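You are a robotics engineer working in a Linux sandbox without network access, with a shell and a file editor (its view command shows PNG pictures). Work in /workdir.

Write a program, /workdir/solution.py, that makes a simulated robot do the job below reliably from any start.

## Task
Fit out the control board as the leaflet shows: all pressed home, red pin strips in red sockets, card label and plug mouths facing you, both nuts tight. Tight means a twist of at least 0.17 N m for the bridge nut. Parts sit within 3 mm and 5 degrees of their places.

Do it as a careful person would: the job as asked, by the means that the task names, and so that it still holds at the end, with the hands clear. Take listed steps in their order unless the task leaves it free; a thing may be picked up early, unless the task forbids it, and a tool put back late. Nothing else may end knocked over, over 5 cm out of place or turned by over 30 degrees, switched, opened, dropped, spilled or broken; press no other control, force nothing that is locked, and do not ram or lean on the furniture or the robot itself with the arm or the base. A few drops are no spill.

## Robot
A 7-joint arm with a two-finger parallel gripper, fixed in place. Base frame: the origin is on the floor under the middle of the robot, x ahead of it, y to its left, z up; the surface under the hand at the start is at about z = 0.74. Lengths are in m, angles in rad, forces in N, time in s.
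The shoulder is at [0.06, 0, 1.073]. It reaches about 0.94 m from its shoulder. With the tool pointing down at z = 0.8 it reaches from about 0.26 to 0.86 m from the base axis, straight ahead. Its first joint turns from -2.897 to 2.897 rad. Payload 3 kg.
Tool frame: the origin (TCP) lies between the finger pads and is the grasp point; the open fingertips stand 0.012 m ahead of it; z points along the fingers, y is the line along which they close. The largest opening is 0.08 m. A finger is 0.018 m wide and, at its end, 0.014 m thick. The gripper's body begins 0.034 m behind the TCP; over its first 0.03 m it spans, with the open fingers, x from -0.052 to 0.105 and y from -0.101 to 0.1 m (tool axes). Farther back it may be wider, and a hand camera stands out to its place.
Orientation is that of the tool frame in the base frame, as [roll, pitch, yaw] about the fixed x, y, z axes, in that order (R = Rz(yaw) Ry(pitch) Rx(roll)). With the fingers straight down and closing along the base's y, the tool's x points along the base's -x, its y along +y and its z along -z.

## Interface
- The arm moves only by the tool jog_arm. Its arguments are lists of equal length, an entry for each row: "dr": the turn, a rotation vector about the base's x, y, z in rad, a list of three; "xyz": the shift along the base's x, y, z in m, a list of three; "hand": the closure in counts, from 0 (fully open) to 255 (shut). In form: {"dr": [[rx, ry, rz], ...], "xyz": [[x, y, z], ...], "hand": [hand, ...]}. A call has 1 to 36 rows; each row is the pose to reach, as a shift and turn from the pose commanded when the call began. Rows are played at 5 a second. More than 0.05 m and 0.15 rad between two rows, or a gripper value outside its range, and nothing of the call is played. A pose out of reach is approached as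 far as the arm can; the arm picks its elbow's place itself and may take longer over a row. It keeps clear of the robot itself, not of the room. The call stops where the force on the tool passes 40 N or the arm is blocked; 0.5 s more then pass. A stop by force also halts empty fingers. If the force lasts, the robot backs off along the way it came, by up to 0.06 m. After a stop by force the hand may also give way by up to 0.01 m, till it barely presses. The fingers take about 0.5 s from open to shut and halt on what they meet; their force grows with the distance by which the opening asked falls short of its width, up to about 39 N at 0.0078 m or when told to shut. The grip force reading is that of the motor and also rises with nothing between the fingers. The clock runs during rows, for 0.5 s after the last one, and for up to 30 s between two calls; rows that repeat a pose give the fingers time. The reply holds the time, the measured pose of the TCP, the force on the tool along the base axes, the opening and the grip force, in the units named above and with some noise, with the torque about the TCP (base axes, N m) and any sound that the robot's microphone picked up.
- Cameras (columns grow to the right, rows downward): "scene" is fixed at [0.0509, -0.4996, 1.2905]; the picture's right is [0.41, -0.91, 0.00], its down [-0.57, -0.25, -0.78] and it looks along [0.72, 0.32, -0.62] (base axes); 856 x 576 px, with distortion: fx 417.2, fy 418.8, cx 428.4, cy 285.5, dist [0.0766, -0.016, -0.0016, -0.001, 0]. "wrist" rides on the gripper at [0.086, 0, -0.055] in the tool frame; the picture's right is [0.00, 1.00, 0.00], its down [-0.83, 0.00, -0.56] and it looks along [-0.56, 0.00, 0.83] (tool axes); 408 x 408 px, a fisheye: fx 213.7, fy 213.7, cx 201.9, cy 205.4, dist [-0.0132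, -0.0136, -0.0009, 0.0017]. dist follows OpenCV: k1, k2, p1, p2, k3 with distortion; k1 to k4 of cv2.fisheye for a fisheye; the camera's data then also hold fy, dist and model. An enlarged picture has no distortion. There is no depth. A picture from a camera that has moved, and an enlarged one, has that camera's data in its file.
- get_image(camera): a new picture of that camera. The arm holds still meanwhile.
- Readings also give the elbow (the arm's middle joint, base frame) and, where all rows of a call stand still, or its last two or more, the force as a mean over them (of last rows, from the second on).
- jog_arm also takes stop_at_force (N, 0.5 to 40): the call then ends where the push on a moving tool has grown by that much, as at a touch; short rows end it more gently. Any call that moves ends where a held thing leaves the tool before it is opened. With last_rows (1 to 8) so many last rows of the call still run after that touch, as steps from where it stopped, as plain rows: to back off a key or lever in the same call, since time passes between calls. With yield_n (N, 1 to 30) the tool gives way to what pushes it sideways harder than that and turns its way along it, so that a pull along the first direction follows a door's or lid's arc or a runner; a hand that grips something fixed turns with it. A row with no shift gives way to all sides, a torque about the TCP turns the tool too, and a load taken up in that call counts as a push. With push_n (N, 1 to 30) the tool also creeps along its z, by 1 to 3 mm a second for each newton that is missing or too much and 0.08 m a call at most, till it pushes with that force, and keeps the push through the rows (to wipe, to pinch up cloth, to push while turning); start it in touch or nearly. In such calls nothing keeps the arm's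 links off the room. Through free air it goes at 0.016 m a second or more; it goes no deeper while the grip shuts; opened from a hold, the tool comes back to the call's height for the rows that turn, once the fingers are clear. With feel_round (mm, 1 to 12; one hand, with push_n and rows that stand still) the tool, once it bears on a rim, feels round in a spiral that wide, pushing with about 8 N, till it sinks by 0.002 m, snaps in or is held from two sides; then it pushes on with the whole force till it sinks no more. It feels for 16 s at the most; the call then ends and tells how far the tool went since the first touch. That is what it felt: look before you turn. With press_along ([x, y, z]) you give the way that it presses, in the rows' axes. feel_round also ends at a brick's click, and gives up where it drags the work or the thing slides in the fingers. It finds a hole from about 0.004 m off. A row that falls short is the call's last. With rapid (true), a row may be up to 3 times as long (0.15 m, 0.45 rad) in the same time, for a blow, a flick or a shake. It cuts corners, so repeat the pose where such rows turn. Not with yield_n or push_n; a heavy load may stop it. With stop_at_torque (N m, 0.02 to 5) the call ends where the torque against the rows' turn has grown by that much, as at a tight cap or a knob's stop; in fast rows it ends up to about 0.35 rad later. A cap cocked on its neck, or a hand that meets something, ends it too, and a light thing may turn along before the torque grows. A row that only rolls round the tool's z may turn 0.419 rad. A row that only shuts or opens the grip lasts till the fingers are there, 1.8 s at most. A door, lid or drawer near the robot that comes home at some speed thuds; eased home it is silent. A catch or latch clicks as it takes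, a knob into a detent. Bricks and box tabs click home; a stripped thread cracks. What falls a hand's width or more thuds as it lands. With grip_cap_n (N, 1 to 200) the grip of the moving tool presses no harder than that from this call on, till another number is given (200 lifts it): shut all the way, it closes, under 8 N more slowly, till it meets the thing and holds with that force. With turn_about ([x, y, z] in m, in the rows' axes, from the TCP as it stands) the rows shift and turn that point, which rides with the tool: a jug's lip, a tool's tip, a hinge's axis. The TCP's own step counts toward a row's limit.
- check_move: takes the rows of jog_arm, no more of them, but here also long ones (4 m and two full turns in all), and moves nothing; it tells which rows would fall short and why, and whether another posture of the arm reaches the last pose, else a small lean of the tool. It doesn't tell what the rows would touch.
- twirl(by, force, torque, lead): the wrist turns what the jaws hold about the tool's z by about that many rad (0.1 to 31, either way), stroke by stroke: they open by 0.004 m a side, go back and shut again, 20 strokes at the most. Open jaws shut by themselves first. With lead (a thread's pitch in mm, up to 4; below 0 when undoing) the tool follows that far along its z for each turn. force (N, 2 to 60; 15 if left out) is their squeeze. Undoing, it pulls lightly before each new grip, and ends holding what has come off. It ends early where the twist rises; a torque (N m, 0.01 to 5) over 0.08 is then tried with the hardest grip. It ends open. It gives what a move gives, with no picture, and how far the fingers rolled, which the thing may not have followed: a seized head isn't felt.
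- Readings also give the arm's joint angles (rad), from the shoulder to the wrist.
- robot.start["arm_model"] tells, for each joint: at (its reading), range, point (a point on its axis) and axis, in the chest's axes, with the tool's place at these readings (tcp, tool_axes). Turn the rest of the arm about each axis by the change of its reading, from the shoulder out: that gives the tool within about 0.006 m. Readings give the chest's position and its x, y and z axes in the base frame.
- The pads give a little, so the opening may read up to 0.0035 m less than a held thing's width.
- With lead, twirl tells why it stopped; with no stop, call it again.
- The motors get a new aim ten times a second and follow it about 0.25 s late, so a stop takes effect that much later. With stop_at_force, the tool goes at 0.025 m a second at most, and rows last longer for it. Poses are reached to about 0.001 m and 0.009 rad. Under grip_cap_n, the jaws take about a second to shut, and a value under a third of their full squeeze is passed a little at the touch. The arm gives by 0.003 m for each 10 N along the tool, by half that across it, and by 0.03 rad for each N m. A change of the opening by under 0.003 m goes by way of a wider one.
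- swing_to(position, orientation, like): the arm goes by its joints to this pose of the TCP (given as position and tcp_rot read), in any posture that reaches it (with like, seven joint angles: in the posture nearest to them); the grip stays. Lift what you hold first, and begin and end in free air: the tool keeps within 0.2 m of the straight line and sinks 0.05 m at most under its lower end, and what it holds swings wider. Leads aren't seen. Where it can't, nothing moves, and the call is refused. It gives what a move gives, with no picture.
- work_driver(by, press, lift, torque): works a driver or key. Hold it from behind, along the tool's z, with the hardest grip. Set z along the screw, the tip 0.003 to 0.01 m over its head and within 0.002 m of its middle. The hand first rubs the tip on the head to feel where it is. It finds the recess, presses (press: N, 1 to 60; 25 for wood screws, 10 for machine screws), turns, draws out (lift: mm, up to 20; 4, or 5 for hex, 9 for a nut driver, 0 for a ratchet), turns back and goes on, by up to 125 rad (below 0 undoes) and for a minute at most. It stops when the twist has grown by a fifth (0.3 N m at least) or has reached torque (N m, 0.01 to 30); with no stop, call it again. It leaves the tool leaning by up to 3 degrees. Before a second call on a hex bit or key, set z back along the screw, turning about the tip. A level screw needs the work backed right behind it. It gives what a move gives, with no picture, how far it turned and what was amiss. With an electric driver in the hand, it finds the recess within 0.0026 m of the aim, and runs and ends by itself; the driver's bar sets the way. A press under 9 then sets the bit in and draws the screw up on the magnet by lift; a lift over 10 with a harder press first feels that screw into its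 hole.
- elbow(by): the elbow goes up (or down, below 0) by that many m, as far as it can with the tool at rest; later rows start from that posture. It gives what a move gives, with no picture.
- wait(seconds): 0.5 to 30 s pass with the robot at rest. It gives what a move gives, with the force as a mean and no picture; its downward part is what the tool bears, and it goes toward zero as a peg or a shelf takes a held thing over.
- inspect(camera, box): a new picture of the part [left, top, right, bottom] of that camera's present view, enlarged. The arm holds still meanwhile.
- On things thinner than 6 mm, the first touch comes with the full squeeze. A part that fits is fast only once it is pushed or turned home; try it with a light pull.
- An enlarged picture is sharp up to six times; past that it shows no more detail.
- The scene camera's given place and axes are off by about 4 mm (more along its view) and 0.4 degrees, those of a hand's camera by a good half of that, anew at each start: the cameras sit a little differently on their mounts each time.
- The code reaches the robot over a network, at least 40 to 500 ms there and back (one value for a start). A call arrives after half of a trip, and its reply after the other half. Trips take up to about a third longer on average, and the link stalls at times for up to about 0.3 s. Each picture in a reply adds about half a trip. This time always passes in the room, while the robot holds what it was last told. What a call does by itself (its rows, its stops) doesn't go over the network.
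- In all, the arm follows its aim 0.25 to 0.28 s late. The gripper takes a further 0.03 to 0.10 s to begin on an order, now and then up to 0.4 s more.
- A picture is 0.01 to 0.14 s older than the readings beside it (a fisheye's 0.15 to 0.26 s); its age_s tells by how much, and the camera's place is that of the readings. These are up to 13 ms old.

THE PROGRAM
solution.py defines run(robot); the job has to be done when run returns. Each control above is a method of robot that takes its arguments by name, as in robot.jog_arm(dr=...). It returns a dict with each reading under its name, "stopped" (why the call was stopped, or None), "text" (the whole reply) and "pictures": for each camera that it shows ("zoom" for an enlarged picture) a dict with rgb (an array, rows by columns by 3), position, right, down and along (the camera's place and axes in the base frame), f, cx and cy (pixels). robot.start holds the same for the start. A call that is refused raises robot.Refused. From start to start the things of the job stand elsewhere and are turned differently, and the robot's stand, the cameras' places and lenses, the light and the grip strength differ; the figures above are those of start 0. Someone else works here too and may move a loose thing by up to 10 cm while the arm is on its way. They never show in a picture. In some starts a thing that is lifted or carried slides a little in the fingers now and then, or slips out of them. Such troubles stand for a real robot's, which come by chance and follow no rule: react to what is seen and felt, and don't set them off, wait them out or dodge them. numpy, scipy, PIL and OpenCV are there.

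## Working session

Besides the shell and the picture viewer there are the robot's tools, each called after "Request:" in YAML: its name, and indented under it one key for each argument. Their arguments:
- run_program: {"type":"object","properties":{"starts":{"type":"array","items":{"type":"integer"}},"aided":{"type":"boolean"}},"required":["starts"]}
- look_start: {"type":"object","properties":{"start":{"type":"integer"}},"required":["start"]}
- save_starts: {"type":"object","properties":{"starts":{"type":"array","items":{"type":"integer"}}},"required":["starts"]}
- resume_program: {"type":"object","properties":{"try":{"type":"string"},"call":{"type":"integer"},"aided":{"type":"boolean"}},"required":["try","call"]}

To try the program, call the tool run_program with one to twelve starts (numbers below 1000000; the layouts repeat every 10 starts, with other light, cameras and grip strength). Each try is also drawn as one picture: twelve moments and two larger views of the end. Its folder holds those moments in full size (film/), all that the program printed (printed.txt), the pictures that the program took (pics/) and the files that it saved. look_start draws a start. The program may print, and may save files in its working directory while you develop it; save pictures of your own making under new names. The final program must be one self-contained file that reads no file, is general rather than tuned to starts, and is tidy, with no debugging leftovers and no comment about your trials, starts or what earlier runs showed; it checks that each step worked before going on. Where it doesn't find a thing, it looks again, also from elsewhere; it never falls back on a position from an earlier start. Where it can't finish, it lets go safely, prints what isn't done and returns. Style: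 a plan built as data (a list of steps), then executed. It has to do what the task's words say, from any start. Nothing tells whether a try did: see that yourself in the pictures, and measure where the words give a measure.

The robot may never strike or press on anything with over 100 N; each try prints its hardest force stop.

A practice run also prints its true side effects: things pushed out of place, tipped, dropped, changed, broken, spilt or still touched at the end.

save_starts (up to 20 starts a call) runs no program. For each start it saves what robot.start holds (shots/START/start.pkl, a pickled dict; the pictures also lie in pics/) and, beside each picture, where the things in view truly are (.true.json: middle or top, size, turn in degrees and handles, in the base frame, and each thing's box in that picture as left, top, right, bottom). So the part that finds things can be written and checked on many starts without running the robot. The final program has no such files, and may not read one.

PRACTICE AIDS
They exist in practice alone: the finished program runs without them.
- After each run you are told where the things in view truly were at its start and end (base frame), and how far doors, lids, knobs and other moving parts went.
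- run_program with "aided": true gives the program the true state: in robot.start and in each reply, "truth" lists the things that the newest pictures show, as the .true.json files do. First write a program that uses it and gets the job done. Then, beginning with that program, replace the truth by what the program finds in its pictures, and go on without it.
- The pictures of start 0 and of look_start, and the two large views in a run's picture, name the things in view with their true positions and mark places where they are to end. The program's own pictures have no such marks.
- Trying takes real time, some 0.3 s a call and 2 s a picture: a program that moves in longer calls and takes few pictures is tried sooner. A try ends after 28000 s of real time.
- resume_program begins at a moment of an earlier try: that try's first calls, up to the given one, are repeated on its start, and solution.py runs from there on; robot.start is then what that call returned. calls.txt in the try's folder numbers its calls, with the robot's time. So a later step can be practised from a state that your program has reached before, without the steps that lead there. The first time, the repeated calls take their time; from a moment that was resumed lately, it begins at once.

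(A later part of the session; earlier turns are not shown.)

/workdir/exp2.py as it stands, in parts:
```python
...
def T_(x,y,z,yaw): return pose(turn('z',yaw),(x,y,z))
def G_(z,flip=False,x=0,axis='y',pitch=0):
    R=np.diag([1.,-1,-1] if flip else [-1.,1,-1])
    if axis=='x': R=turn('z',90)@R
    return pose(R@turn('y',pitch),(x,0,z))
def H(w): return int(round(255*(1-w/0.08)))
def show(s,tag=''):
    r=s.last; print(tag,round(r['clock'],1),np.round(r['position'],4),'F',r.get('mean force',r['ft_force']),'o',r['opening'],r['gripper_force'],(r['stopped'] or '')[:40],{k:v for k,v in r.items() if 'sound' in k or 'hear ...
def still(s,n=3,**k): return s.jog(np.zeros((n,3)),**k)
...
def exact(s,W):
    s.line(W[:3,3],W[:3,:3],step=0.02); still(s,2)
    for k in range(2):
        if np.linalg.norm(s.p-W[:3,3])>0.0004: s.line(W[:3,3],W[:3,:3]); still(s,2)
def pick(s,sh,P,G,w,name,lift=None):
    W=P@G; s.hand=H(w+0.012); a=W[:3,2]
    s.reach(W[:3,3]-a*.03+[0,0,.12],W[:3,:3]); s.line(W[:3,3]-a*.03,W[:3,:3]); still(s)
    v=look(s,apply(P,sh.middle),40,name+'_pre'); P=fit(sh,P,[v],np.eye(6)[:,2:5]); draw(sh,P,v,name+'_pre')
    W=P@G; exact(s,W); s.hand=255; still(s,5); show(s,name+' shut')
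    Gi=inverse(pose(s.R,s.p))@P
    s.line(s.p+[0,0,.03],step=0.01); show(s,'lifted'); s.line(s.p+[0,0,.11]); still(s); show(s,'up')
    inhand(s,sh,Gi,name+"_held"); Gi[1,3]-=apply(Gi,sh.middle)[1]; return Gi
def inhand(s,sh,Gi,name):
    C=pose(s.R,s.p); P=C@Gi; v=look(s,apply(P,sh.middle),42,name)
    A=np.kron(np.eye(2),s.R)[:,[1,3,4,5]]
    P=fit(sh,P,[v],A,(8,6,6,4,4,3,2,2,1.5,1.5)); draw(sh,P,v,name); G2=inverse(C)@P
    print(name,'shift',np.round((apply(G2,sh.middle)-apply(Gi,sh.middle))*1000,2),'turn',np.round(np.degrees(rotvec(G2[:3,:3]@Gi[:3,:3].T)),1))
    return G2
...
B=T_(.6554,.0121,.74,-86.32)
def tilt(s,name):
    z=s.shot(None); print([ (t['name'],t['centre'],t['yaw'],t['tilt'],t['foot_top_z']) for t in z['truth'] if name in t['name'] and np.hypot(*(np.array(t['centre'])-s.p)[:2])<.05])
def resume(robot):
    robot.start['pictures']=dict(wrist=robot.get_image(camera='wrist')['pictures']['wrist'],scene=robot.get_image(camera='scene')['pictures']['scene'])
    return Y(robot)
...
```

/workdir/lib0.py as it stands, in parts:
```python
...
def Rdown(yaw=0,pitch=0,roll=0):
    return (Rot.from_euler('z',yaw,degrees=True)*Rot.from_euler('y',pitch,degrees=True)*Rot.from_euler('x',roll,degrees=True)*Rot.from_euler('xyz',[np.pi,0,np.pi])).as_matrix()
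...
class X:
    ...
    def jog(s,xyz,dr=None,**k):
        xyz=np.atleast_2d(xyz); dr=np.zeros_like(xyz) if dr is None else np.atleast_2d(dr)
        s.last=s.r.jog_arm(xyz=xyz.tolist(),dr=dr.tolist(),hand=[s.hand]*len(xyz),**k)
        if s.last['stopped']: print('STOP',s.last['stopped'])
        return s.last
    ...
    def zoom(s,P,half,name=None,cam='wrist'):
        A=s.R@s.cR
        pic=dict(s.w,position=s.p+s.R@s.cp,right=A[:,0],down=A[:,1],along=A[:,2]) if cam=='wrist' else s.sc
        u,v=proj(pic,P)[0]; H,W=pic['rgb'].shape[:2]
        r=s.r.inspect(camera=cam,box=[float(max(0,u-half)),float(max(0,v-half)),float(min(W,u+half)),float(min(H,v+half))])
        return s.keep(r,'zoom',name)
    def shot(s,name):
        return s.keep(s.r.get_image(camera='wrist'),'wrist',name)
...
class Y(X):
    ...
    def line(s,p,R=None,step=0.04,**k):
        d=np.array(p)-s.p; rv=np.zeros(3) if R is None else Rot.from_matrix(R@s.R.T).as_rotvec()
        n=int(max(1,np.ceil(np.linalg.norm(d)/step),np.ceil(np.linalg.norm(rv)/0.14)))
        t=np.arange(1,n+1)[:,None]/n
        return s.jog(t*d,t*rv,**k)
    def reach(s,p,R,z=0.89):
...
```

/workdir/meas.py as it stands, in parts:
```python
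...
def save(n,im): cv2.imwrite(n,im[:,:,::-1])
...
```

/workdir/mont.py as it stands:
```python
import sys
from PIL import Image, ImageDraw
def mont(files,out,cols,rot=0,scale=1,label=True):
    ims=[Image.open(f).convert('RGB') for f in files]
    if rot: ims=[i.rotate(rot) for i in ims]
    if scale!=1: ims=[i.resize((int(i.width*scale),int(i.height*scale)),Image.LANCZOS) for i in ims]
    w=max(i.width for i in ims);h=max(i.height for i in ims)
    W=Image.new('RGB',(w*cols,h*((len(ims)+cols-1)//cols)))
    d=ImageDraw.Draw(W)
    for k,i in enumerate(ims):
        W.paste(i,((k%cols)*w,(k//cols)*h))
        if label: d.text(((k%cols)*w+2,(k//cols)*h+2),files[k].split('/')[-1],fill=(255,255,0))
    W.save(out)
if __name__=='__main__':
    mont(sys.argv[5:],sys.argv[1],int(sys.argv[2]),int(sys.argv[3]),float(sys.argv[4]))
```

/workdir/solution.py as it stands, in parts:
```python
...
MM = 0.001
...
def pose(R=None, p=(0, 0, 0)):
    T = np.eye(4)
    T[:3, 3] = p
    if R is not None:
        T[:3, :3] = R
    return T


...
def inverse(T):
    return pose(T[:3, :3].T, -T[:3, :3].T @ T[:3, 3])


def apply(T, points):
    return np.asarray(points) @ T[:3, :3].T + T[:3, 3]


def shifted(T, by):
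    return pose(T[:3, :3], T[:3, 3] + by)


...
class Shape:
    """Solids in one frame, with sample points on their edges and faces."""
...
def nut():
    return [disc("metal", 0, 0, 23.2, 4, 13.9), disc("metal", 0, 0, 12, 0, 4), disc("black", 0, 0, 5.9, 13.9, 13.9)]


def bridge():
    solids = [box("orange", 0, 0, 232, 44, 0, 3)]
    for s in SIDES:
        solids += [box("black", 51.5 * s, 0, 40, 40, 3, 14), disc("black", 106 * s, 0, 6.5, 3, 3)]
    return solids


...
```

Request:
resume_program:
  try: "012_start0"
  call: 260
  aided: true

```text
start 0: the program ran to its end; ended at 636 s after 190 calls; force stops 0; side effects: none; picture: runs/014_start0/film.png
truly, at the start (base frame, m): control board middle [0.656, 0.012, 0.77], turned -86.0 degrees; fan bridge middle [0.581, 0.283, 0.761], turned -90.0 degrees; blue stepper driver middle [0.41, 0.199, 0.751], turned -41.0 degrees; blue stepper driver middle [0.881, 0.336, 0.751], turned 78.0 degrees; blue stepper driver middle [0.473, 0.019, 0.751], turned 152.0 degrees; blue stepper driver middle [0.634, 0.207, 0.755], turned 162.0 degrees; gold stepper driver middle [0.433, 0.237, 0.751], turned 89.0 degrees; gold stepper driver middle [0.865, 0.287, 0.751], turned -120.0 degrees; red fuse middle [0.48, -0.031, 0.742], turned 152.0 degrees; blue fuse middle [0.734, -0.468, 0.742], turned -102.0 degrees; yellow fuse middle [0.723, -0.147, 0.742], turned 52.0 degrees; terminal plug middle [0.549, -0.486, 0.751], turned 134.0 degrees; terminal plug middle [0.851, -0.255, 0.751], turned 130.0 degrees; terminal plug middle [0.556, -0.205, 0.755], turned 89.0 degrees; plug-in relay middle [0.441, -0.206, 0.755], turned 69.0 degrees; radio module middle [0.523, 0.099, 0.748], turned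 -159.0 degrees
truly, at the end (base frame, m): control board middle [0.656, 0.012, 0.77], turned -86.0 degrees; fan bridge middle [0.581, 0.283, 0.761], turned -90.0 degrees; blue stepper driver middle [0.41, 0.199, 0.751], turned -41.0 degrees; blue stepper driver middle [0.691, 0.089, 0.766], turned -86.0 degrees; blue stepper driver middle [0.634, 0.207, 0.755], turned 162.0 degrees; gold stepper driver middle [0.433, 0.237, 0.751], turned 89.0 degrees; red fuse middle [0.646, 0.102, 0.764], turned 94.0 degrees; blue fuse middle [0.734, -0.468, 0.742], turned -102.0 degrees; yellow fuse middle [0.723, -0.147, 0.742], turned 52.0 degrees; terminal plug middle [0.549, -0.486, 0.751], turned 134.0 degrees; terminal plug middle [0.851, -0.255, 0.751], turned 130.0 degrees; terminal plug middle [0.604, 0.099, 0.765], turned -86.0 degrees; plug-in relay middle [0.613, -0.007, 0.768], turned -86.0 degrees; radio module middle [0.617, -0.046, 0.762], turned -86.0 degrees; memory card middle [0.66, -0.073, 0.771], turned -85.0 degrees; memory stick middle [0.616, -0.085, 0.772], turned -86.0 degrees
.754, 0.773]), ('terminal plug', [0.604, 0.099, 0.765], -86.0, 0, [0.753, 0.776])]
sits at 15.07
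radio shut 491.2 [0.5226 0.0993 0.763 ] F [0.02, -0.22, 0.12] o 0.0124 38.6  
lifted 492.8 [0.5221 0.0991 0.792 ] F [0.8, -0.2, -1.1] o 0.0124 38.8  
up 495.5 [0.5213 0.099  0.9018] F [-0.26, -0.11, -0.09] o 0.0124 38.5  
radio_held shift [ 1.13  0.34 -1.33] turn [ 0.   1.3 -0. ]
radio_over shift [ 2.98 -0.65 -4.06] turn [ 0.  -3.8  0. ]
push3 20.1 513.7 [ 0.6173 -0.0455  0.7826] F [0.58, 0.27, 2.28] o 0.0126 39.1  
push18 14.4 516.9 [ 0.6173 -0.0459  0.7769] F [-1.79, -0.17, 14.78] o 0.0126 38.9  {'heard': 'snap'}
push2 14.5 519.2 [ 0.6174 -0.046   0.777 ] F [1.48, -0.07, 3.78] o 0.0126 38.4  
radio_in shift [ 1.82 -0.5  -1.71] turn [-0.   1.3  0. ]
[('plug-in relay', [0.613, -0.007, 0.768], -86.0, 1, [0.753, 0.783]), ('radio module', [0.617, -0.046, 0.762], -86.0, 0, [0.754, 0.771])]
sits at 15.09
card shut 542.4 [ 0.5827 -0.3144  0.7769] F [0.02, 0.03, 0.2] o 0.0015 38.6  
lifted 543.9 [ 0.5828 -0.3149  0.8075] F [0.2, -0.8, -0.4] o 0.0015 39.1  
up 546.7 [ 0.5833 -0.3144  0.917 ] F [0.04, 0.18, -0.04] o 0.0015 38.9  
card_held shift [-8.77  0.16  7.49] turn [ 0.  5. -0.]
card_over shift [-2.57  0.18  0.75] turn [ 0.   0.3 -0. ]
push3 24.6 569.0 [ 0.6589 -0.076   0.7966] F [-0.36, 0.07, 2.65] o 0.0015 39.1  
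push18 23.8 572.1 [ 0.66   -0.0755  0.7958] F [-1.15, 0.58, 16.42] o 0.0015 39.1  
push2 24.8 574.5 [ 0.6577 -0.075   0.7968] F [0.61, 0.21, 3.89] o 0.0015 39.4  
card_in shift [-8.59 -0.14  6.95] turn [ 0.   4.8 -0. ]
[('memory card', [0.66, -0.073, 0.771], -85.0, 42, [0.751, 0.791])]
sits at 24.57
usb shut 597.2 [ 0.5823 -0.3761  0.7796] F [-0.07, 0.27, 0.16] o 0.0072 38.6  
lifted 598.8 [ 0.582  -0.3757  0.8094] F [0.0, -0.8, -0.9] o 0.0072 39.5  
up 601.5 [ 0.5823 -0.3754  0.9201] F [0.18, -0.04, -0.24] o 0.0071 38.9  
usb_held shift [-2.    0.32  1.31] turn [0.  4.3 0. ]
usb_over shift [-2.1   0.21  1.36] turn [-0.   3.1 -0. ]
push3 17.6 624.2 [ 0.6157 -0.0848  0.7931] F [-0.62, 0.12, 1.83] o 0.0071 38.9  
push18 11.5 627.4 [ 0.6155 -0.0857  0.787 ] F [-1.49, -0.7, 15.14] o 0.0071 39.1  {'heard': 'snap'}
push2 11.6 629.8 [ 0.6156 -0.0857  0.7871] F [1.45, -0.79, 3.11] o 0.0071 39.2  
usb_in shift [-2.89 -0.16  1.84] turn [0.  4.8 0. ]
[('radio module', [0.617, -0.046, 0.762], -86.0, 0, [0.754, 0.771]), ('memory card', [0.66, -0.073, 0.771], -85.0, 43, [0.751, 0.791]), ('memory stick', [0.616, -0.085, 0.772], -86.0, 0, [0.753, 0.791])]
sits at 12.14
```

```bash
cd /workdir && cut -c1-200 runs/014_start0/printed.txt | head -22; python3 mont.py /tmp/a.png 5 180 0.75 runs/014_start0/{fuse_pre,fuse_held,hold_over,hold_in,hold_after,re_pre,re_held,seat_over,seat_in,seat_after}_o.png runs/014_start0/{radio,card,usb}_{pre,held,over,in,after}_o.png;  python3 mont.py /tmp/b.png 3 0 0.6 runs/014_start0/*_scene.png
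```

```text
fuse shut 380.4 [ 0.3914 -0.1121  0.7561] F [0.01, -0.1, 0.23] o 0.0174 39.0  
lifted 381.9 [ 0.3906 -0.1121  0.7857] F [0.4, 0.6, 0.2] o 0.0174 39.0  
up 384.7 [ 0.3905 -0.1111  0.895 ] F [0.2, -0.09, -0.04] o 0.0174 39.5  
fuse_held shift [ 2.98 -0.28 -2.33] turn [-0.  -2.8  0. ]
hold_over shift [-0.17  0.41 -0.86] turn [ 0.   2.7 -0. ]
push3 7.2 403.1 [ 0.7182 -0.1966  0.7638] F [-0.07, 0.16, 1.67] o 0.0174 38.7  
push4 7.2 406.2 [ 0.7183 -0.1967  0.7638] F [-0.96, 0.37, 3.95] o 0.0174 39.4  
push2 7.2 408.6 [ 0.718  -0.1967  0.7638] F [-0.2, 0.02, 2.36] o 0.017 38.8  
hold_in shift [ 0.18 -0.4  -1.04] turn [-0.   1.4 -0. ]
[('red fuse', [0.731, -0.197, 0.756], 90.0, 0, [0.746, 0.765])]
sits at 7.64
re shut 432.4 [ 0.7314 -0.1971  0.7686] F [-0.13, -0.1, -0.08] o 0.004 38.3  
lifted 434.0 [ 0.7309 -0.1973  0.7991] F [-0.5, -0.2, -1.3] o 0.004 38.8  
up 436.8 [ 0.7312 -0.1981  0.9088] F [0.14, -0.04, 0.07] o 0.004 38.7  
re_held shift [ 0.37 -0.61 -0.34] turn [0.  0.3 0. ]
seat_over shift [ 0.9  -0.11 -0.5 ] turn [-0.   0.5 -0. ]
push3 21.2 458.2 [0.646  0.1023 0.7822] F [0.36, -0.1, 2.4] o 0.004 39.3  
push18 15.2 461.4 [0.6461 0.1015 0.7762] F [-1.11, -0.39, 15.03] o 0.004 39.4  {'heard': 'snap'}
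push2 15.2 463.7 [0.6463 0.1015 0.7762] F [2.37, 0.59, 3.62] o 0.004 39.1  
seat_in shift [ 2.14 -0.66 -1.31] turn [-0.   1.2 -0. ]
[('blue stepper driver', [0.691, 0.089, 0.766], -86.0, 1, [0.755, 0.777]), ('red fuse', [0.646, 0.102, 0.764], 94.0, 0, [0.754, 0.773]), ('terminal plug', [0.604, 0.099, 0.765], -86.0, 0, [0.753, 0.77
sits at 15.07
```

View /tmp/a.png

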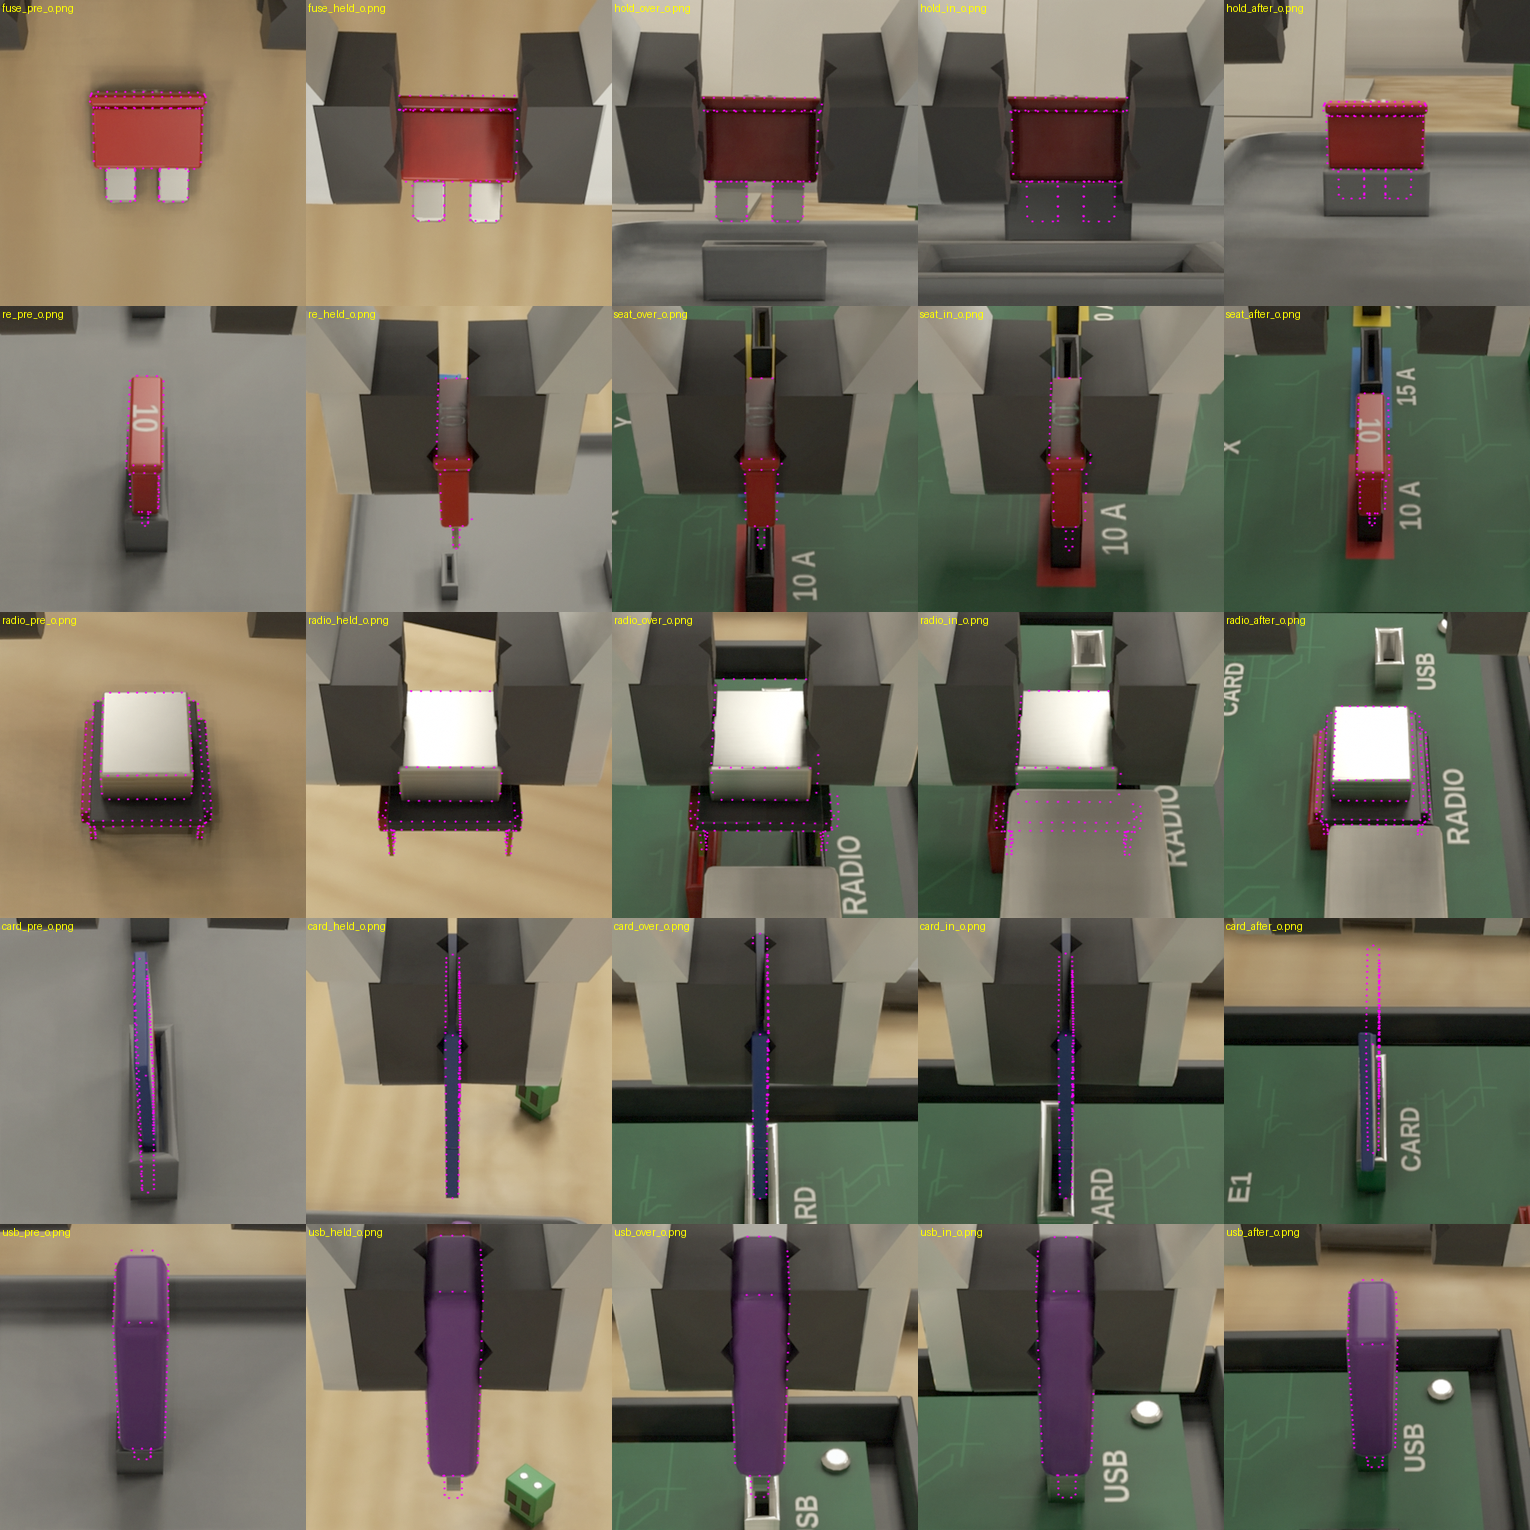

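View /tmp/b.png

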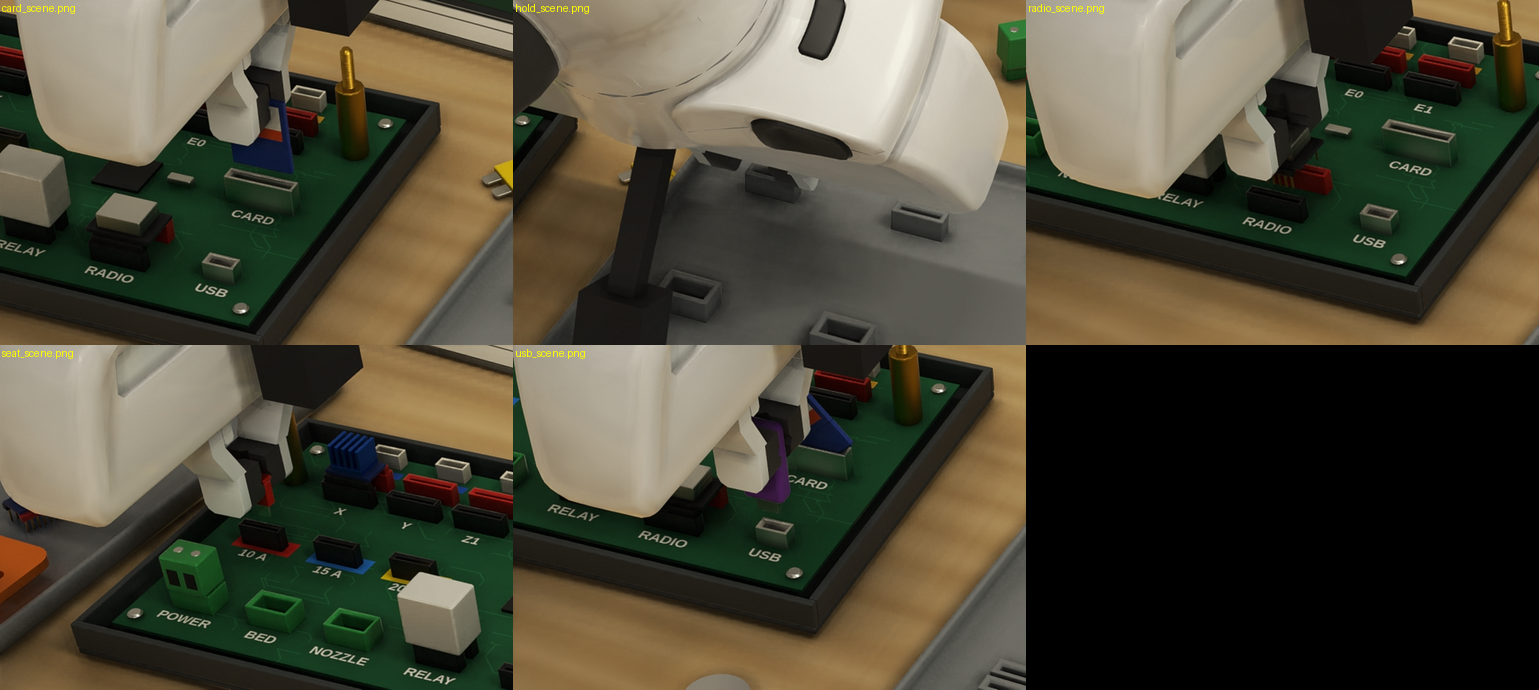

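```bash
cd /workdir
cat > exp2c.py <<'EOF'
def show2(s,tag):
    show(s,tag); print('   ',s.last['moment'],np.round(s.last['joint angles'][6],2),{k:v for k,v in s.last.items() if k not in('text','pictures','truth','joint angles','stopped','clock','position','tcp_rot','ft_force','moment','opening','gripper_force','elbow','mean force') and 'chest' not in k},s.last['stopped'])
def run(robot):
    s=resume(robot)
    sh=Shape(bridge(),3*MM); P=T_(.5809,.2829,.7545,-90.15); G=G_(.007,flip=True); W=P@G; s.hand=H(.058)
    s.reach(W[:3,3]+[0,0,.03],W[:3,:3]); s.zoom(P[:3,3],150,'bpre'); exact(s,W); s.hand=255; still(s,5); show(s,'shut'); Gi=inverse(pose(s.R,s.p))@P
    s.line(s.p+[0,0,.14],step=.02); still(s); show(s,'up'); s.shot('bheld')
    S=B@T_(0,.04,.060,0); W=S@inverse(Gi); s.reach(W[:3,3]+[0,0,.1],W[:3,:3]); exact(s,shifted(W,[0,0,.004])); s.shot('bover'); s.zoom(S[:3,3],70,'b_scene',cam='scene')
    s.zoom(apply(S,[0.09,0,0]),40,'bnear');s.zoom(apply(S,[-0.09,0,0]),40,'bfar')
    for k in range(2): still(s,12,push_n=4,yield_n=1); show(s,'push %.1f'%(1000*((pose(s.R,s.p)@Gi)[2,3]-.74)))
    still(s,6,push_n=1,yield_n=1)
    s.hand=H(.056); still(s,4); s.line(s.p+[0,0,.03]); tilt(s,'bridge')
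    sh=Shape(nut())
    for n,(xy,side) in enumerate((((.486,-.2206),1),((.535,-.111),-1))):
        Gi=pick(s,sh,T_(*xy,.7405,0),G_(.0175),.024,'nut%d'%n)
        S=B@T_(.106*side,.04,.060,90); W=S@inverse(Gi)
        s.reach(W[:3,3]+[0,0,.1],W[:3,:3]); exact(s,shifted(W,[0,0,.003])); inhand(s,sh,Gi,'nut%d_over'%n); s.zoom(S[:3,3],30,'nut%d_scene'%n,cam='scene')
        still(s,10,push_n=4,yield_n=1); show2(s,'push %.1f'%(1000*((pose(s.R,s.p)@Gi)[2,3]-.74)))
        for k in range(6):
            s.last=robot.twirl(by=25,force=15,torque=.22,lead=0.8+.2*n); show2(s,'twirl %.1f'%(1000*((pose(s.R,s.p)@Gi)[2,3]-.74))); tilt(s,'nut')
            if s.last['stopped']: break
        print(s.last['text'][-500:])
        s.hand=H(.034); still(s,3); s.line(s.p+[0,0,.03]); still(s); s.zoom(S[:3,3]-[0,0,.006],45,'nut%d_after'%n); tilt(s,'')
EOF
cat kin.py lib0.py src/10*.py src/20*.py src/30*.py exp2.py exp2c.py > solution.py
```

```text
(no output)
```

Request:
resume_program:
  try: "014_start0"
  call: 450
  aided: true

```text
start 0: the program ran to its end; ended at 1128 s after 104 calls; force stops 0; side effects: none; picture: runs/015_start0/film.png
truly, at the start (base frame, m): control board middle [0.656, 0.012, 0.77], turned -86.0 degrees; fan bridge middle [0.581, 0.283, 0.761], turned -90.0 degrees; blue stepper driver middle [0.41, 0.199, 0.751], turned -41.0 degrees; blue stepper driver middle [0.881, 0.336, 0.751], turned 78.0 degrees; blue stepper driver middle [0.473, 0.019, 0.751], turned 152.0 degrees; blue stepper driver middle [0.634, 0.207, 0.755], turned 162.0 degrees; gold stepper driver middle [0.433, 0.237, 0.751], turned 89.0 degrees; gold stepper driver middle [0.865, 0.287, 0.751], turned -120.0 degrees; red fuse middle [0.48, -0.031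, 0.742], turned 152.0 degrees; blue fuse middle [0.734, -0.468, 0.742], turned -102.0 degrees; yellow fuse middle [0.723, -0.147, 0.742], turned 52.0 degrees; terminal plug middle [0.549, -0.486, 0.751], turned 134.0 degrees; terminal plug middle [0.851, -0.255, 0.751], turned 130.0 degrees; terminal plug middle [0.556, -0.205, 0.755], turned 89.0 degrees; plug-in relay middle [0.441, -0.206, 0.755], turned 69.0 degrees; radio module middle [0.523, 0.099, 0.748], turned -159.0 degrees
truly, at the end (base frame, m): control board middle [0.656, 0.011, 0.77], turned -86.0 degrees; fan bridge middle [0.581, 0.283, 0.761], turned -90.0 degrees; blue stepper driver middle [0.41, 0.199, 0.751], turned -41.0 degrees; blue stepper driver middle [0.881, 0.336, 0.751], turned 78.0 degrees; blue stepper driver middle [0.69, 0.088, 0.766], turned -86.0 degrees; blue stepper driver middle [0.634, 0.207, 0.755], turned 162.0 degrees; gold stepper driver middle [0.433, 0.237, 0.751], turned 89.0 degrees; gold stepper driver middle [0.865, 0.287, 0.751], turned -120.0 degrees; red fuse middle [0.645, 0.101, 0.764], turned 94.0 degrees; blue fuse middle [0.734, -0.468, 0.742], turned -102.0 degrees; yellow fuse middle [0.723, -0.147, 0.742], turned 52.0 degrees; terminal plug middle [0.549, -0.486, 0.751], turned 134.0 degrees; terminal plug middle [0.851, -0.255, 0.751], turned 130.0 degrees; terminal plug middle [0.604, 0.098, 0.765], turned -86.0 degrees; plug-in relay middle [0.613, -0.008, 0.768], turned -86.0 degrees; radio module middle [0.617, -0.046, 0.763], turned -86.0 degrees
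twirl 49.8 875.3 [ 0.7033 -0.0915  0.8069] F [0.15, -0.02, -0.03] o 0.0357 0.1 the twist at the wrist rose to the torqu 
    [-0.01, 0.0, 0.03] 0.65 {'fingers rolled': 4.73, 'strokes': 4} the twist at the wrist rose to the torque asked for
[]
clock: 875.3
position: [0.7033, -0.0915, 0.8069]
tcp_rot: [3.131, -0.019, 2.215]
ft_force: [1.0, 0.1, 1.1]
mean force: [0.15, -0.02, -0.03]
moment: [-0.01, 0.0, 0.03]
opening: 0.0357
gripper_force: 0.1
joint angles: [0.016, 0.688, -0.171, 1.801, 0.208, 0.677, 0.648]
elbow: [0.323, -0.0127, 1.2667]
chest position: [-0.0, 0.0, 1.0731]
chest axes: [[1.0, 0.0, 0.0], [0.0, 1.0, 0.0], [0.0, 0.0, 1.0]]
fingers rolled: 4.73
strokes: 4
stopped: the twist at the wrist rose to the torque asked for
[('memory card', [0.66, -0.077, 0.768], -86.0, 0, [0.752, 0.784])]
nut1 shut 898.7 [ 0.534  -0.1109  0.7574] F [-0.01, 0.06, -0.11] o 0.0224 39.5  
lifted 900.2 [ 0.5343 -0.1104  0.7876] F [-0.5, 0.0, -0.1] o 0.0225 38.8  
up 903.0 [ 0.5349 -0.1094  0.898 ] F [0.3, 0.02, -0.29] o 0.0225 39.5  
nut1_held shift [0.76 0.37 0.19] turn [ 0.  -0.2  0. ]
nut1_over shift [0.54 0.13 0.31] turn [-0.  -0.1 -0. ]
push 52.0 916.8 [0.6882 0.1206 0.8089] F [-0.86, -0.15, 1.58] o 0.0225 39.2  
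    [-0.02, 0.04, 0.01] 0.13 {"joints allow a turn about the tool's z of": [2.443, -4.363]} None
twirl 50.6 977.9 [0.6877 0.1206 0.8075] F [-0.03, 0.26, -0.56] o 0.0357 0.0  
    [-0.03, -0.02, 0.01] 2.01 {'fingers rolled': 17.802, 'strokes': 7} None
[]
twirl 48.6 1047.7 [0.6887 0.1203 0.8055] F [-0.29, 0.1, -0.13] o 0.0357 0.0  
    [-0.02, 0.01, 0.03] 2.0 {'fingers rolled': 18.85, 'strokes': 7} None
[]
twirl 47.8 1123.0 [0.6883 0.1199 0.8047] F [0.15, -0.16, 0.07] o 0.0366 0.1 the twist at the wrist rose to the torqu 
    [0.03, -0.03, 0.0] -1.23 {'fingers rolled': 11.816, 'strokes': 8} the twist at the wrist rose to the torque asked for
[]
clock: 1123.0
position: [0.6883, 0.1199, 0.8047]
tcp_rot: [3.138, 0.002, -1.626]
ft_force: [-0.6, -0.3, 0.2]
mean force: [0.15, -0.16, 0.07]
moment: [0.03, -0.03, 0.0]
opening: 0.0366
gripper_force: 0.1
joint angles: [0.042, 0.665, 0.154, 1.847, -0.154, 0.644, -1.23]
elbow: [0.3203, 0.0218, 1.2712]
chest position: [-0.0, 0.0, 1.0731]
chest axes: [[1.0, 0.0, 0.0], [0.0, 1.0, 0.0], [0.0, 0.0, 1.0]]
fingers rolled: 11.816
strokes: 8
stopped: the twist at the wrist rose to the torque asked for
[('blue stepper driver', [0.69, 0.088, 0.766], -86.0, 1, [0.755, 0.777]), ('red fuse', [0.645, 0.101, 0.764], 94.0, 0, [0.754, 0.773])]
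```

```bash
cd /workdir && cut -c1-170 runs/015_start0/printed.txt | head -26; python3 mont.py /tmp/a.png 5 180 0.75 runs/015_start0/{bpre,bheld,bover,bnear,bfar,nut0_pre_o,nut0_over_o,nut0_after,nut1_over_o,nut1_after}.png;  python3 mont.py /tmp/b.png 3 0 0.6 runs/015_start0/*_scene.png
```

```text
shut 651.0 [0.5808 0.2828 0.7621] F [0.31, -0.1, -0.08] o 0.0433 38.8  
STOP stopped in row 7: the held thing left the tool; the commanded pose is now the measured one
up 654.5 [0.581  0.283  0.8577] F [0.04, 0.07, -0.17] o 0.0 27.0  
push 43.8 670.1 [0.6956 0.0144 0.7914] F [0.29, -0.05, 0.16] o 0.0 28.2  
push 25.4 673.2 [0.6948 0.0143 0.773 ] F [-0.19, -0.04, 0.58] o 0.0 27.2  
[]
nut0 shut 697.5 [ 0.4855 -0.2202  0.7576] F [0.06, 0.06, 0.12] o 0.0227 38.6  
lifted 699.1 [ 0.4857 -0.2199  0.7889] F [-0.6, -0.1, 0.4] o 0.0227 39.2  
up 701.9 [ 0.4857 -0.2206  0.8982] F [-0.04, -0.14, -0.14] o 0.0227 39.0  
nut0_held shift [ 0.11 -0.24 -0.27] turn [ 0.  0. -0.]
nut0_over shift [-0.4   0.28  0.17] turn [-0.   0.1 -0. ]
push 52.0 717.2 [ 0.7017 -0.0911  0.8091] F [-0.53, -0.5, 0.88] o 0.0227 39.0  
    [0.12, -0.02, -0.01] -0.21 {"joints allow a turn about the tool's z of": [2.793, -4.014]} None
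twirl 50.5 779.6 [ 0.7025 -0.0913  0.8076] F [0.12, 0.1, 0.05] o 0.0368 0.0  
    [0.01, 0.03, -0.01] 1.96 {'fingers rolled': 18.151, 'strokes': 7} None
[]
twirl 50.2 840.3 [ 0.7027 -0.0915  0.8073] F [-0.02, 0.11, -0.03] o 0.0365 0.0  
    [-0.01, -0.01, -0.02] 1.95 {'fingers rolled': 15.708, 'strokes': 6} None
[]
twirl 49.8 875.3 [ 0.7033 -0.0915  0.8069] F [0.15, -0.02, -0.03] o 0.0357 0.1 the twist at the wrist rose to the torqu 
    [-0.01, 0.0, 0.03] 0.65 {'fingers rolled': 4.73, 'strokes': 4} the twist at the wrist rose to the torque asked for
[]
clock: 875.3
position: [0.7033, -0.0915, 0.8069]
tcp_rot: [3.131, -0.019, 2.215]
ft_force: [1.0, 0.1, 1.1]
```

View /tmp/a.png

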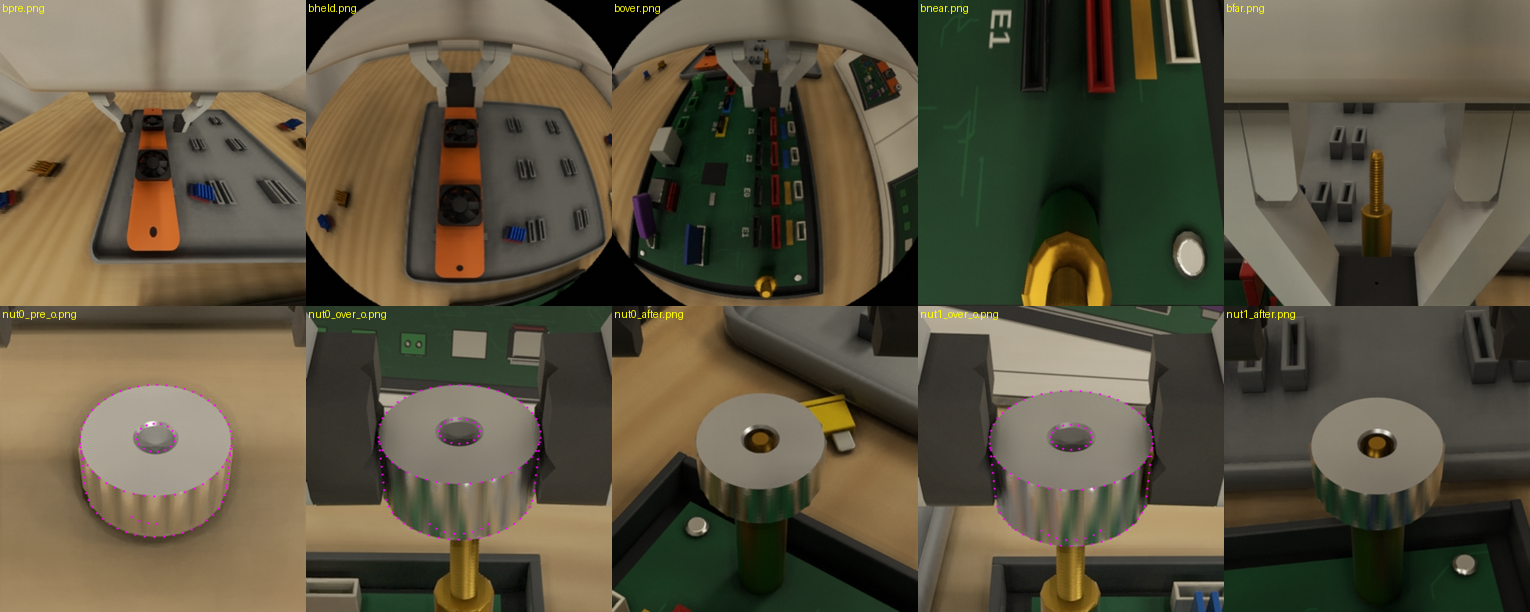

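View /tmp/b.png

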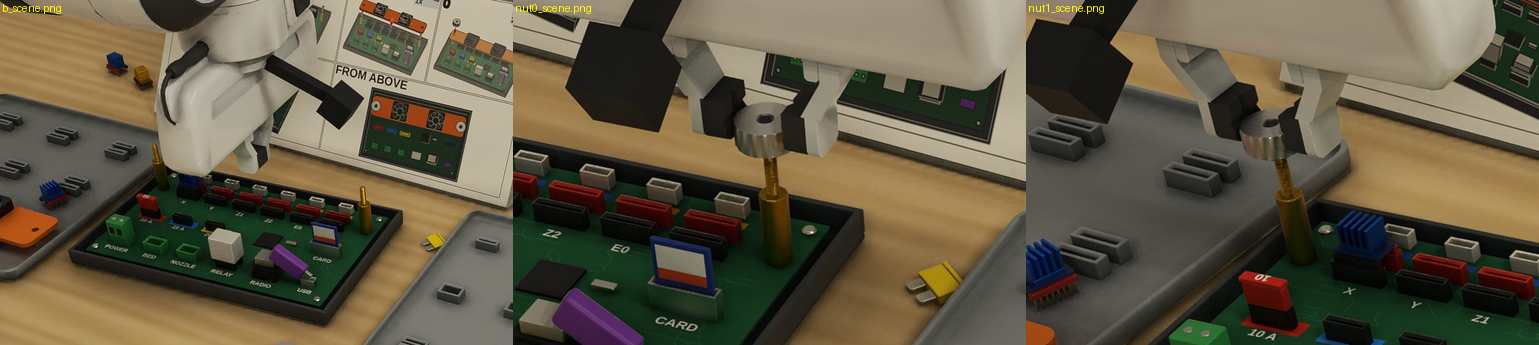

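```bash
cd /workdir && ls runs/015_start0/film runs/015_start0/pics | head -30 | tr '\n' ' '; sed -n '449,470p' runs/015_start0/calls.txt | tr '\n' ';'; python3 - <<'EOF'
from PIL import Image
import glob
fs=sorted(glob.glob('runs/015_start0/pics/*.png'))[:7]+sorted(glob.glob('runs/014_start0/film/*'))[-1:]
W=Image.new('RGB',(4*408,816))
for k,f in enumerate(fs):
    i=Image.open(f).convert('RGB'); print(f,i.size)
    if 'scene' in f and i.width>800: i=i.crop((250,170,454,374))
    W.paste(i.resize((408,408)),(k%4*408,k//4*408))
W.save('/tmp/a.png')
EOF
```

```text
runs/015_start0/film: 00_362s.png 01_403s.png 02_447s.png 03_472s.png 04_532s.png 05_592s.png 06_635s.png 07_706s.png 08_840s.png 09_886s.png 10_1048s.png 11_1128s.png  runs/015_start0/pics: 504_zoom.json 504_zoom.png 505_wrist.json 505_wrist.png 506_scene.json 506_scene.png 510_zoom.json 510_zoom.png 520_wrist.json 520_wrist.png 527_wrist.json 527_wrist.png 528_zoom.json 528_zoom.png 529_zoom.json 449 633.7 s get_image;450 634.1 s inspect;451 634.5 s get_image;452 634.9 s get_image;453 636.3 s jog_arm;454 640.5 s swing_to;455 641.9 s jog_arm;456 642.2 s inspect;457 643.6 s jog_arm;458 644.8 s jog_arm;459 645.8 s jog_arm;460 646.9 s jog_arm;461 647.9 s jog_arm;462 649.0 s jog_arm;463 651.0 s jog_arm;464 653.1 s jog_arm;465 654.5 s jog_arm;466 654.8 s get_image;467 656.0 s jog_arm;468 658.6 s swing_to;469 660.5 s jog_arm;470 662.5 s jog_arm;runs/015_start0/pics/504_zoom.png (408, 408)
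runs/015_start0/pics/505_wrist.png (408, 408)
runs/015_start0/pics/506_scene.png (856, 576)
runs/015_start0/pics/510_zoom.png (408, 408)
runs/015_start0/pics/520_wrist.png (408, 408)
runs/015_start0/pics/527_wrist.png (408, 408)
runs/015_start0/pics/528_zoom.png (856, 575)
runs/014_start0/film/11_636s.png (640, 400)
```

View /tmp/a.png

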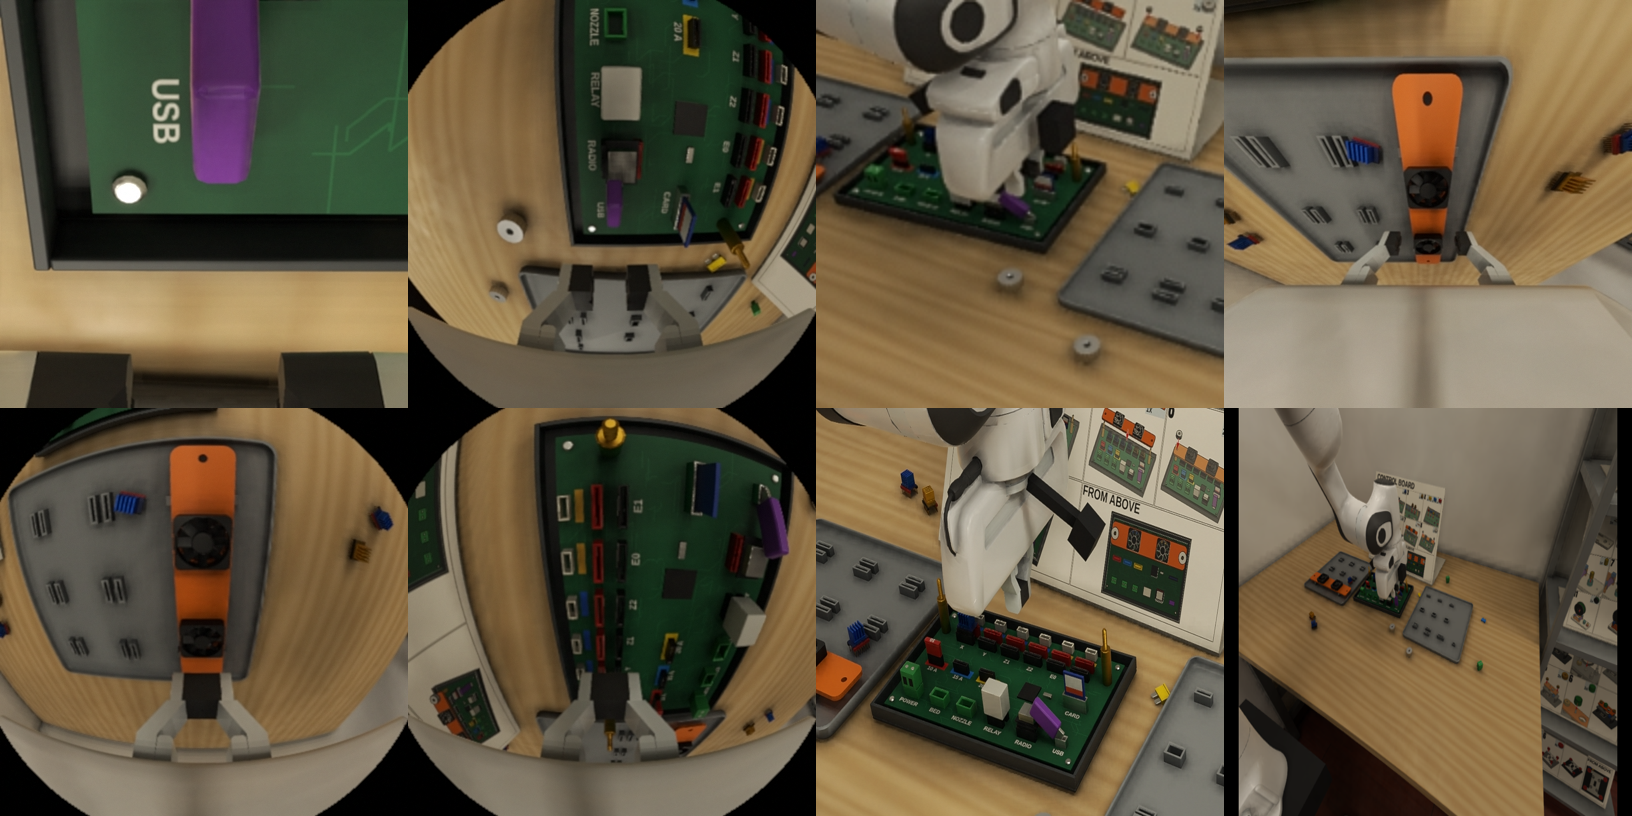

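```bash
cd /workdir
cat > exp2c.py <<'EOF'
def show2(s,tag):
    show(s,tag); print('   ',s.last['moment'],np.round(s.last['joint angles'][6],2),{k:v for k,v in s.last.items() if k in('fingers rolled','strokes')},s.last['stopped'])
def run(robot):
    s=Y(robot)
    sh=Shape(bridge(),3*MM); P=T_(.5809,.2829,.7545,-90.15); G=G_(.007,flip=True); W=P@G; s.hand=H(.058)
    s.reach(W[:3,3]+[0,0,.03],W[:3,:3]); exact(s,W); s.hand=255; still(s,5); show(s,'shut'); Gi=inverse(pose(s.R,s.p))@P
    for k in range(4): s.line(s.p+[0,0,.03],step=.01); show(s,'up')
    s.shot('bheld')
    if s.last['opening']<.03: return
    S=B@T_(0,.04,.060,0); W=S@inverse(Gi); s.reach(W[:3,3]+[0,0,.1],W[:3,:3]); exact(s,shifted(W,[0,0,.004])); s.shot('bover'); s.zoom(S[:3,3],70,'b_scene',cam='scene')
    s.zoom(apply(S,[0.09,0,0]),40,'bnear');s.zoom(apply(S,[-0.09,0,0]),40,'bfar')
    for k in range(2): still(s,12,push_n=4,yield_n=1); show(s,'push %.1f'%(1000*((pose(s.R,s.p)@Gi)[2,3]-.74)))
    still(s,6,push_n=1,yield_n=1)
    s.hand=H(.056); still(s,4); s.line(s.p+[0,0,.03]); tilt(s,'bridge')
    sh=Shape(nut())
    for n,(xy,side) in enumerate((((.486,-.2206),1),((.535,-.111),-1))):
        Gi=pick(s,sh,T_(*xy,.7405,0),G_(.0175),.024,'nut%d'%n)
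        S=B@T_(.106*side,.04,.060,90); W=S@inverse(Gi)
        s.reach(W[:3,3]+[0,0,.1],W[:3,:3]); exact(s,shifted(W,[0,0,.003]))
        still(s,10,push_n=4,yield_n=1); show2(s,'push %.1f'%(1000*((pose(s.R,s.p)@Gi)[2,3]-.74)))
        for k in range(6):
            s.last=robot.twirl(by=25,force=15,torque=.25+.1*n,lead=1); show2(s,'twirl %.1f'%(1000*((pose(s.R,s.p)@Gi)[2,3]-.74)))
            if s.last['stopped']: break
        s.hand=255; still(s,4); show2(s,'shut'); sg=1
        for k in range(5):
            s.jog(np.zeros((4,3)),np.outer([1,2,2,2],[0,0,-.01])); show2(s,'twist')
            if abs(s.last['moment'][2])>.3: break
        s.hand=H(.034); still(s,3); s.line(s.p+[0,0,.03]); still(s); s.zoom(S[:3,3]-[0,0,.006],55,'nut%d_after'%n); s.zoom(S[:3,3],30,'nut%d_scene'%n,cam='scene')
    s.reach([.6,0,.92],Rdown(0)); z=s.shot('end'); print([t for t in z['truth'] if 'brid' in t['name'] or 'board' in t['name']])
EOF
cat kin.py lib0.py src/10*.py src/20*.py src/30*.py exp2.py exp2c.py > solution.py
```

```text
(no output)
```

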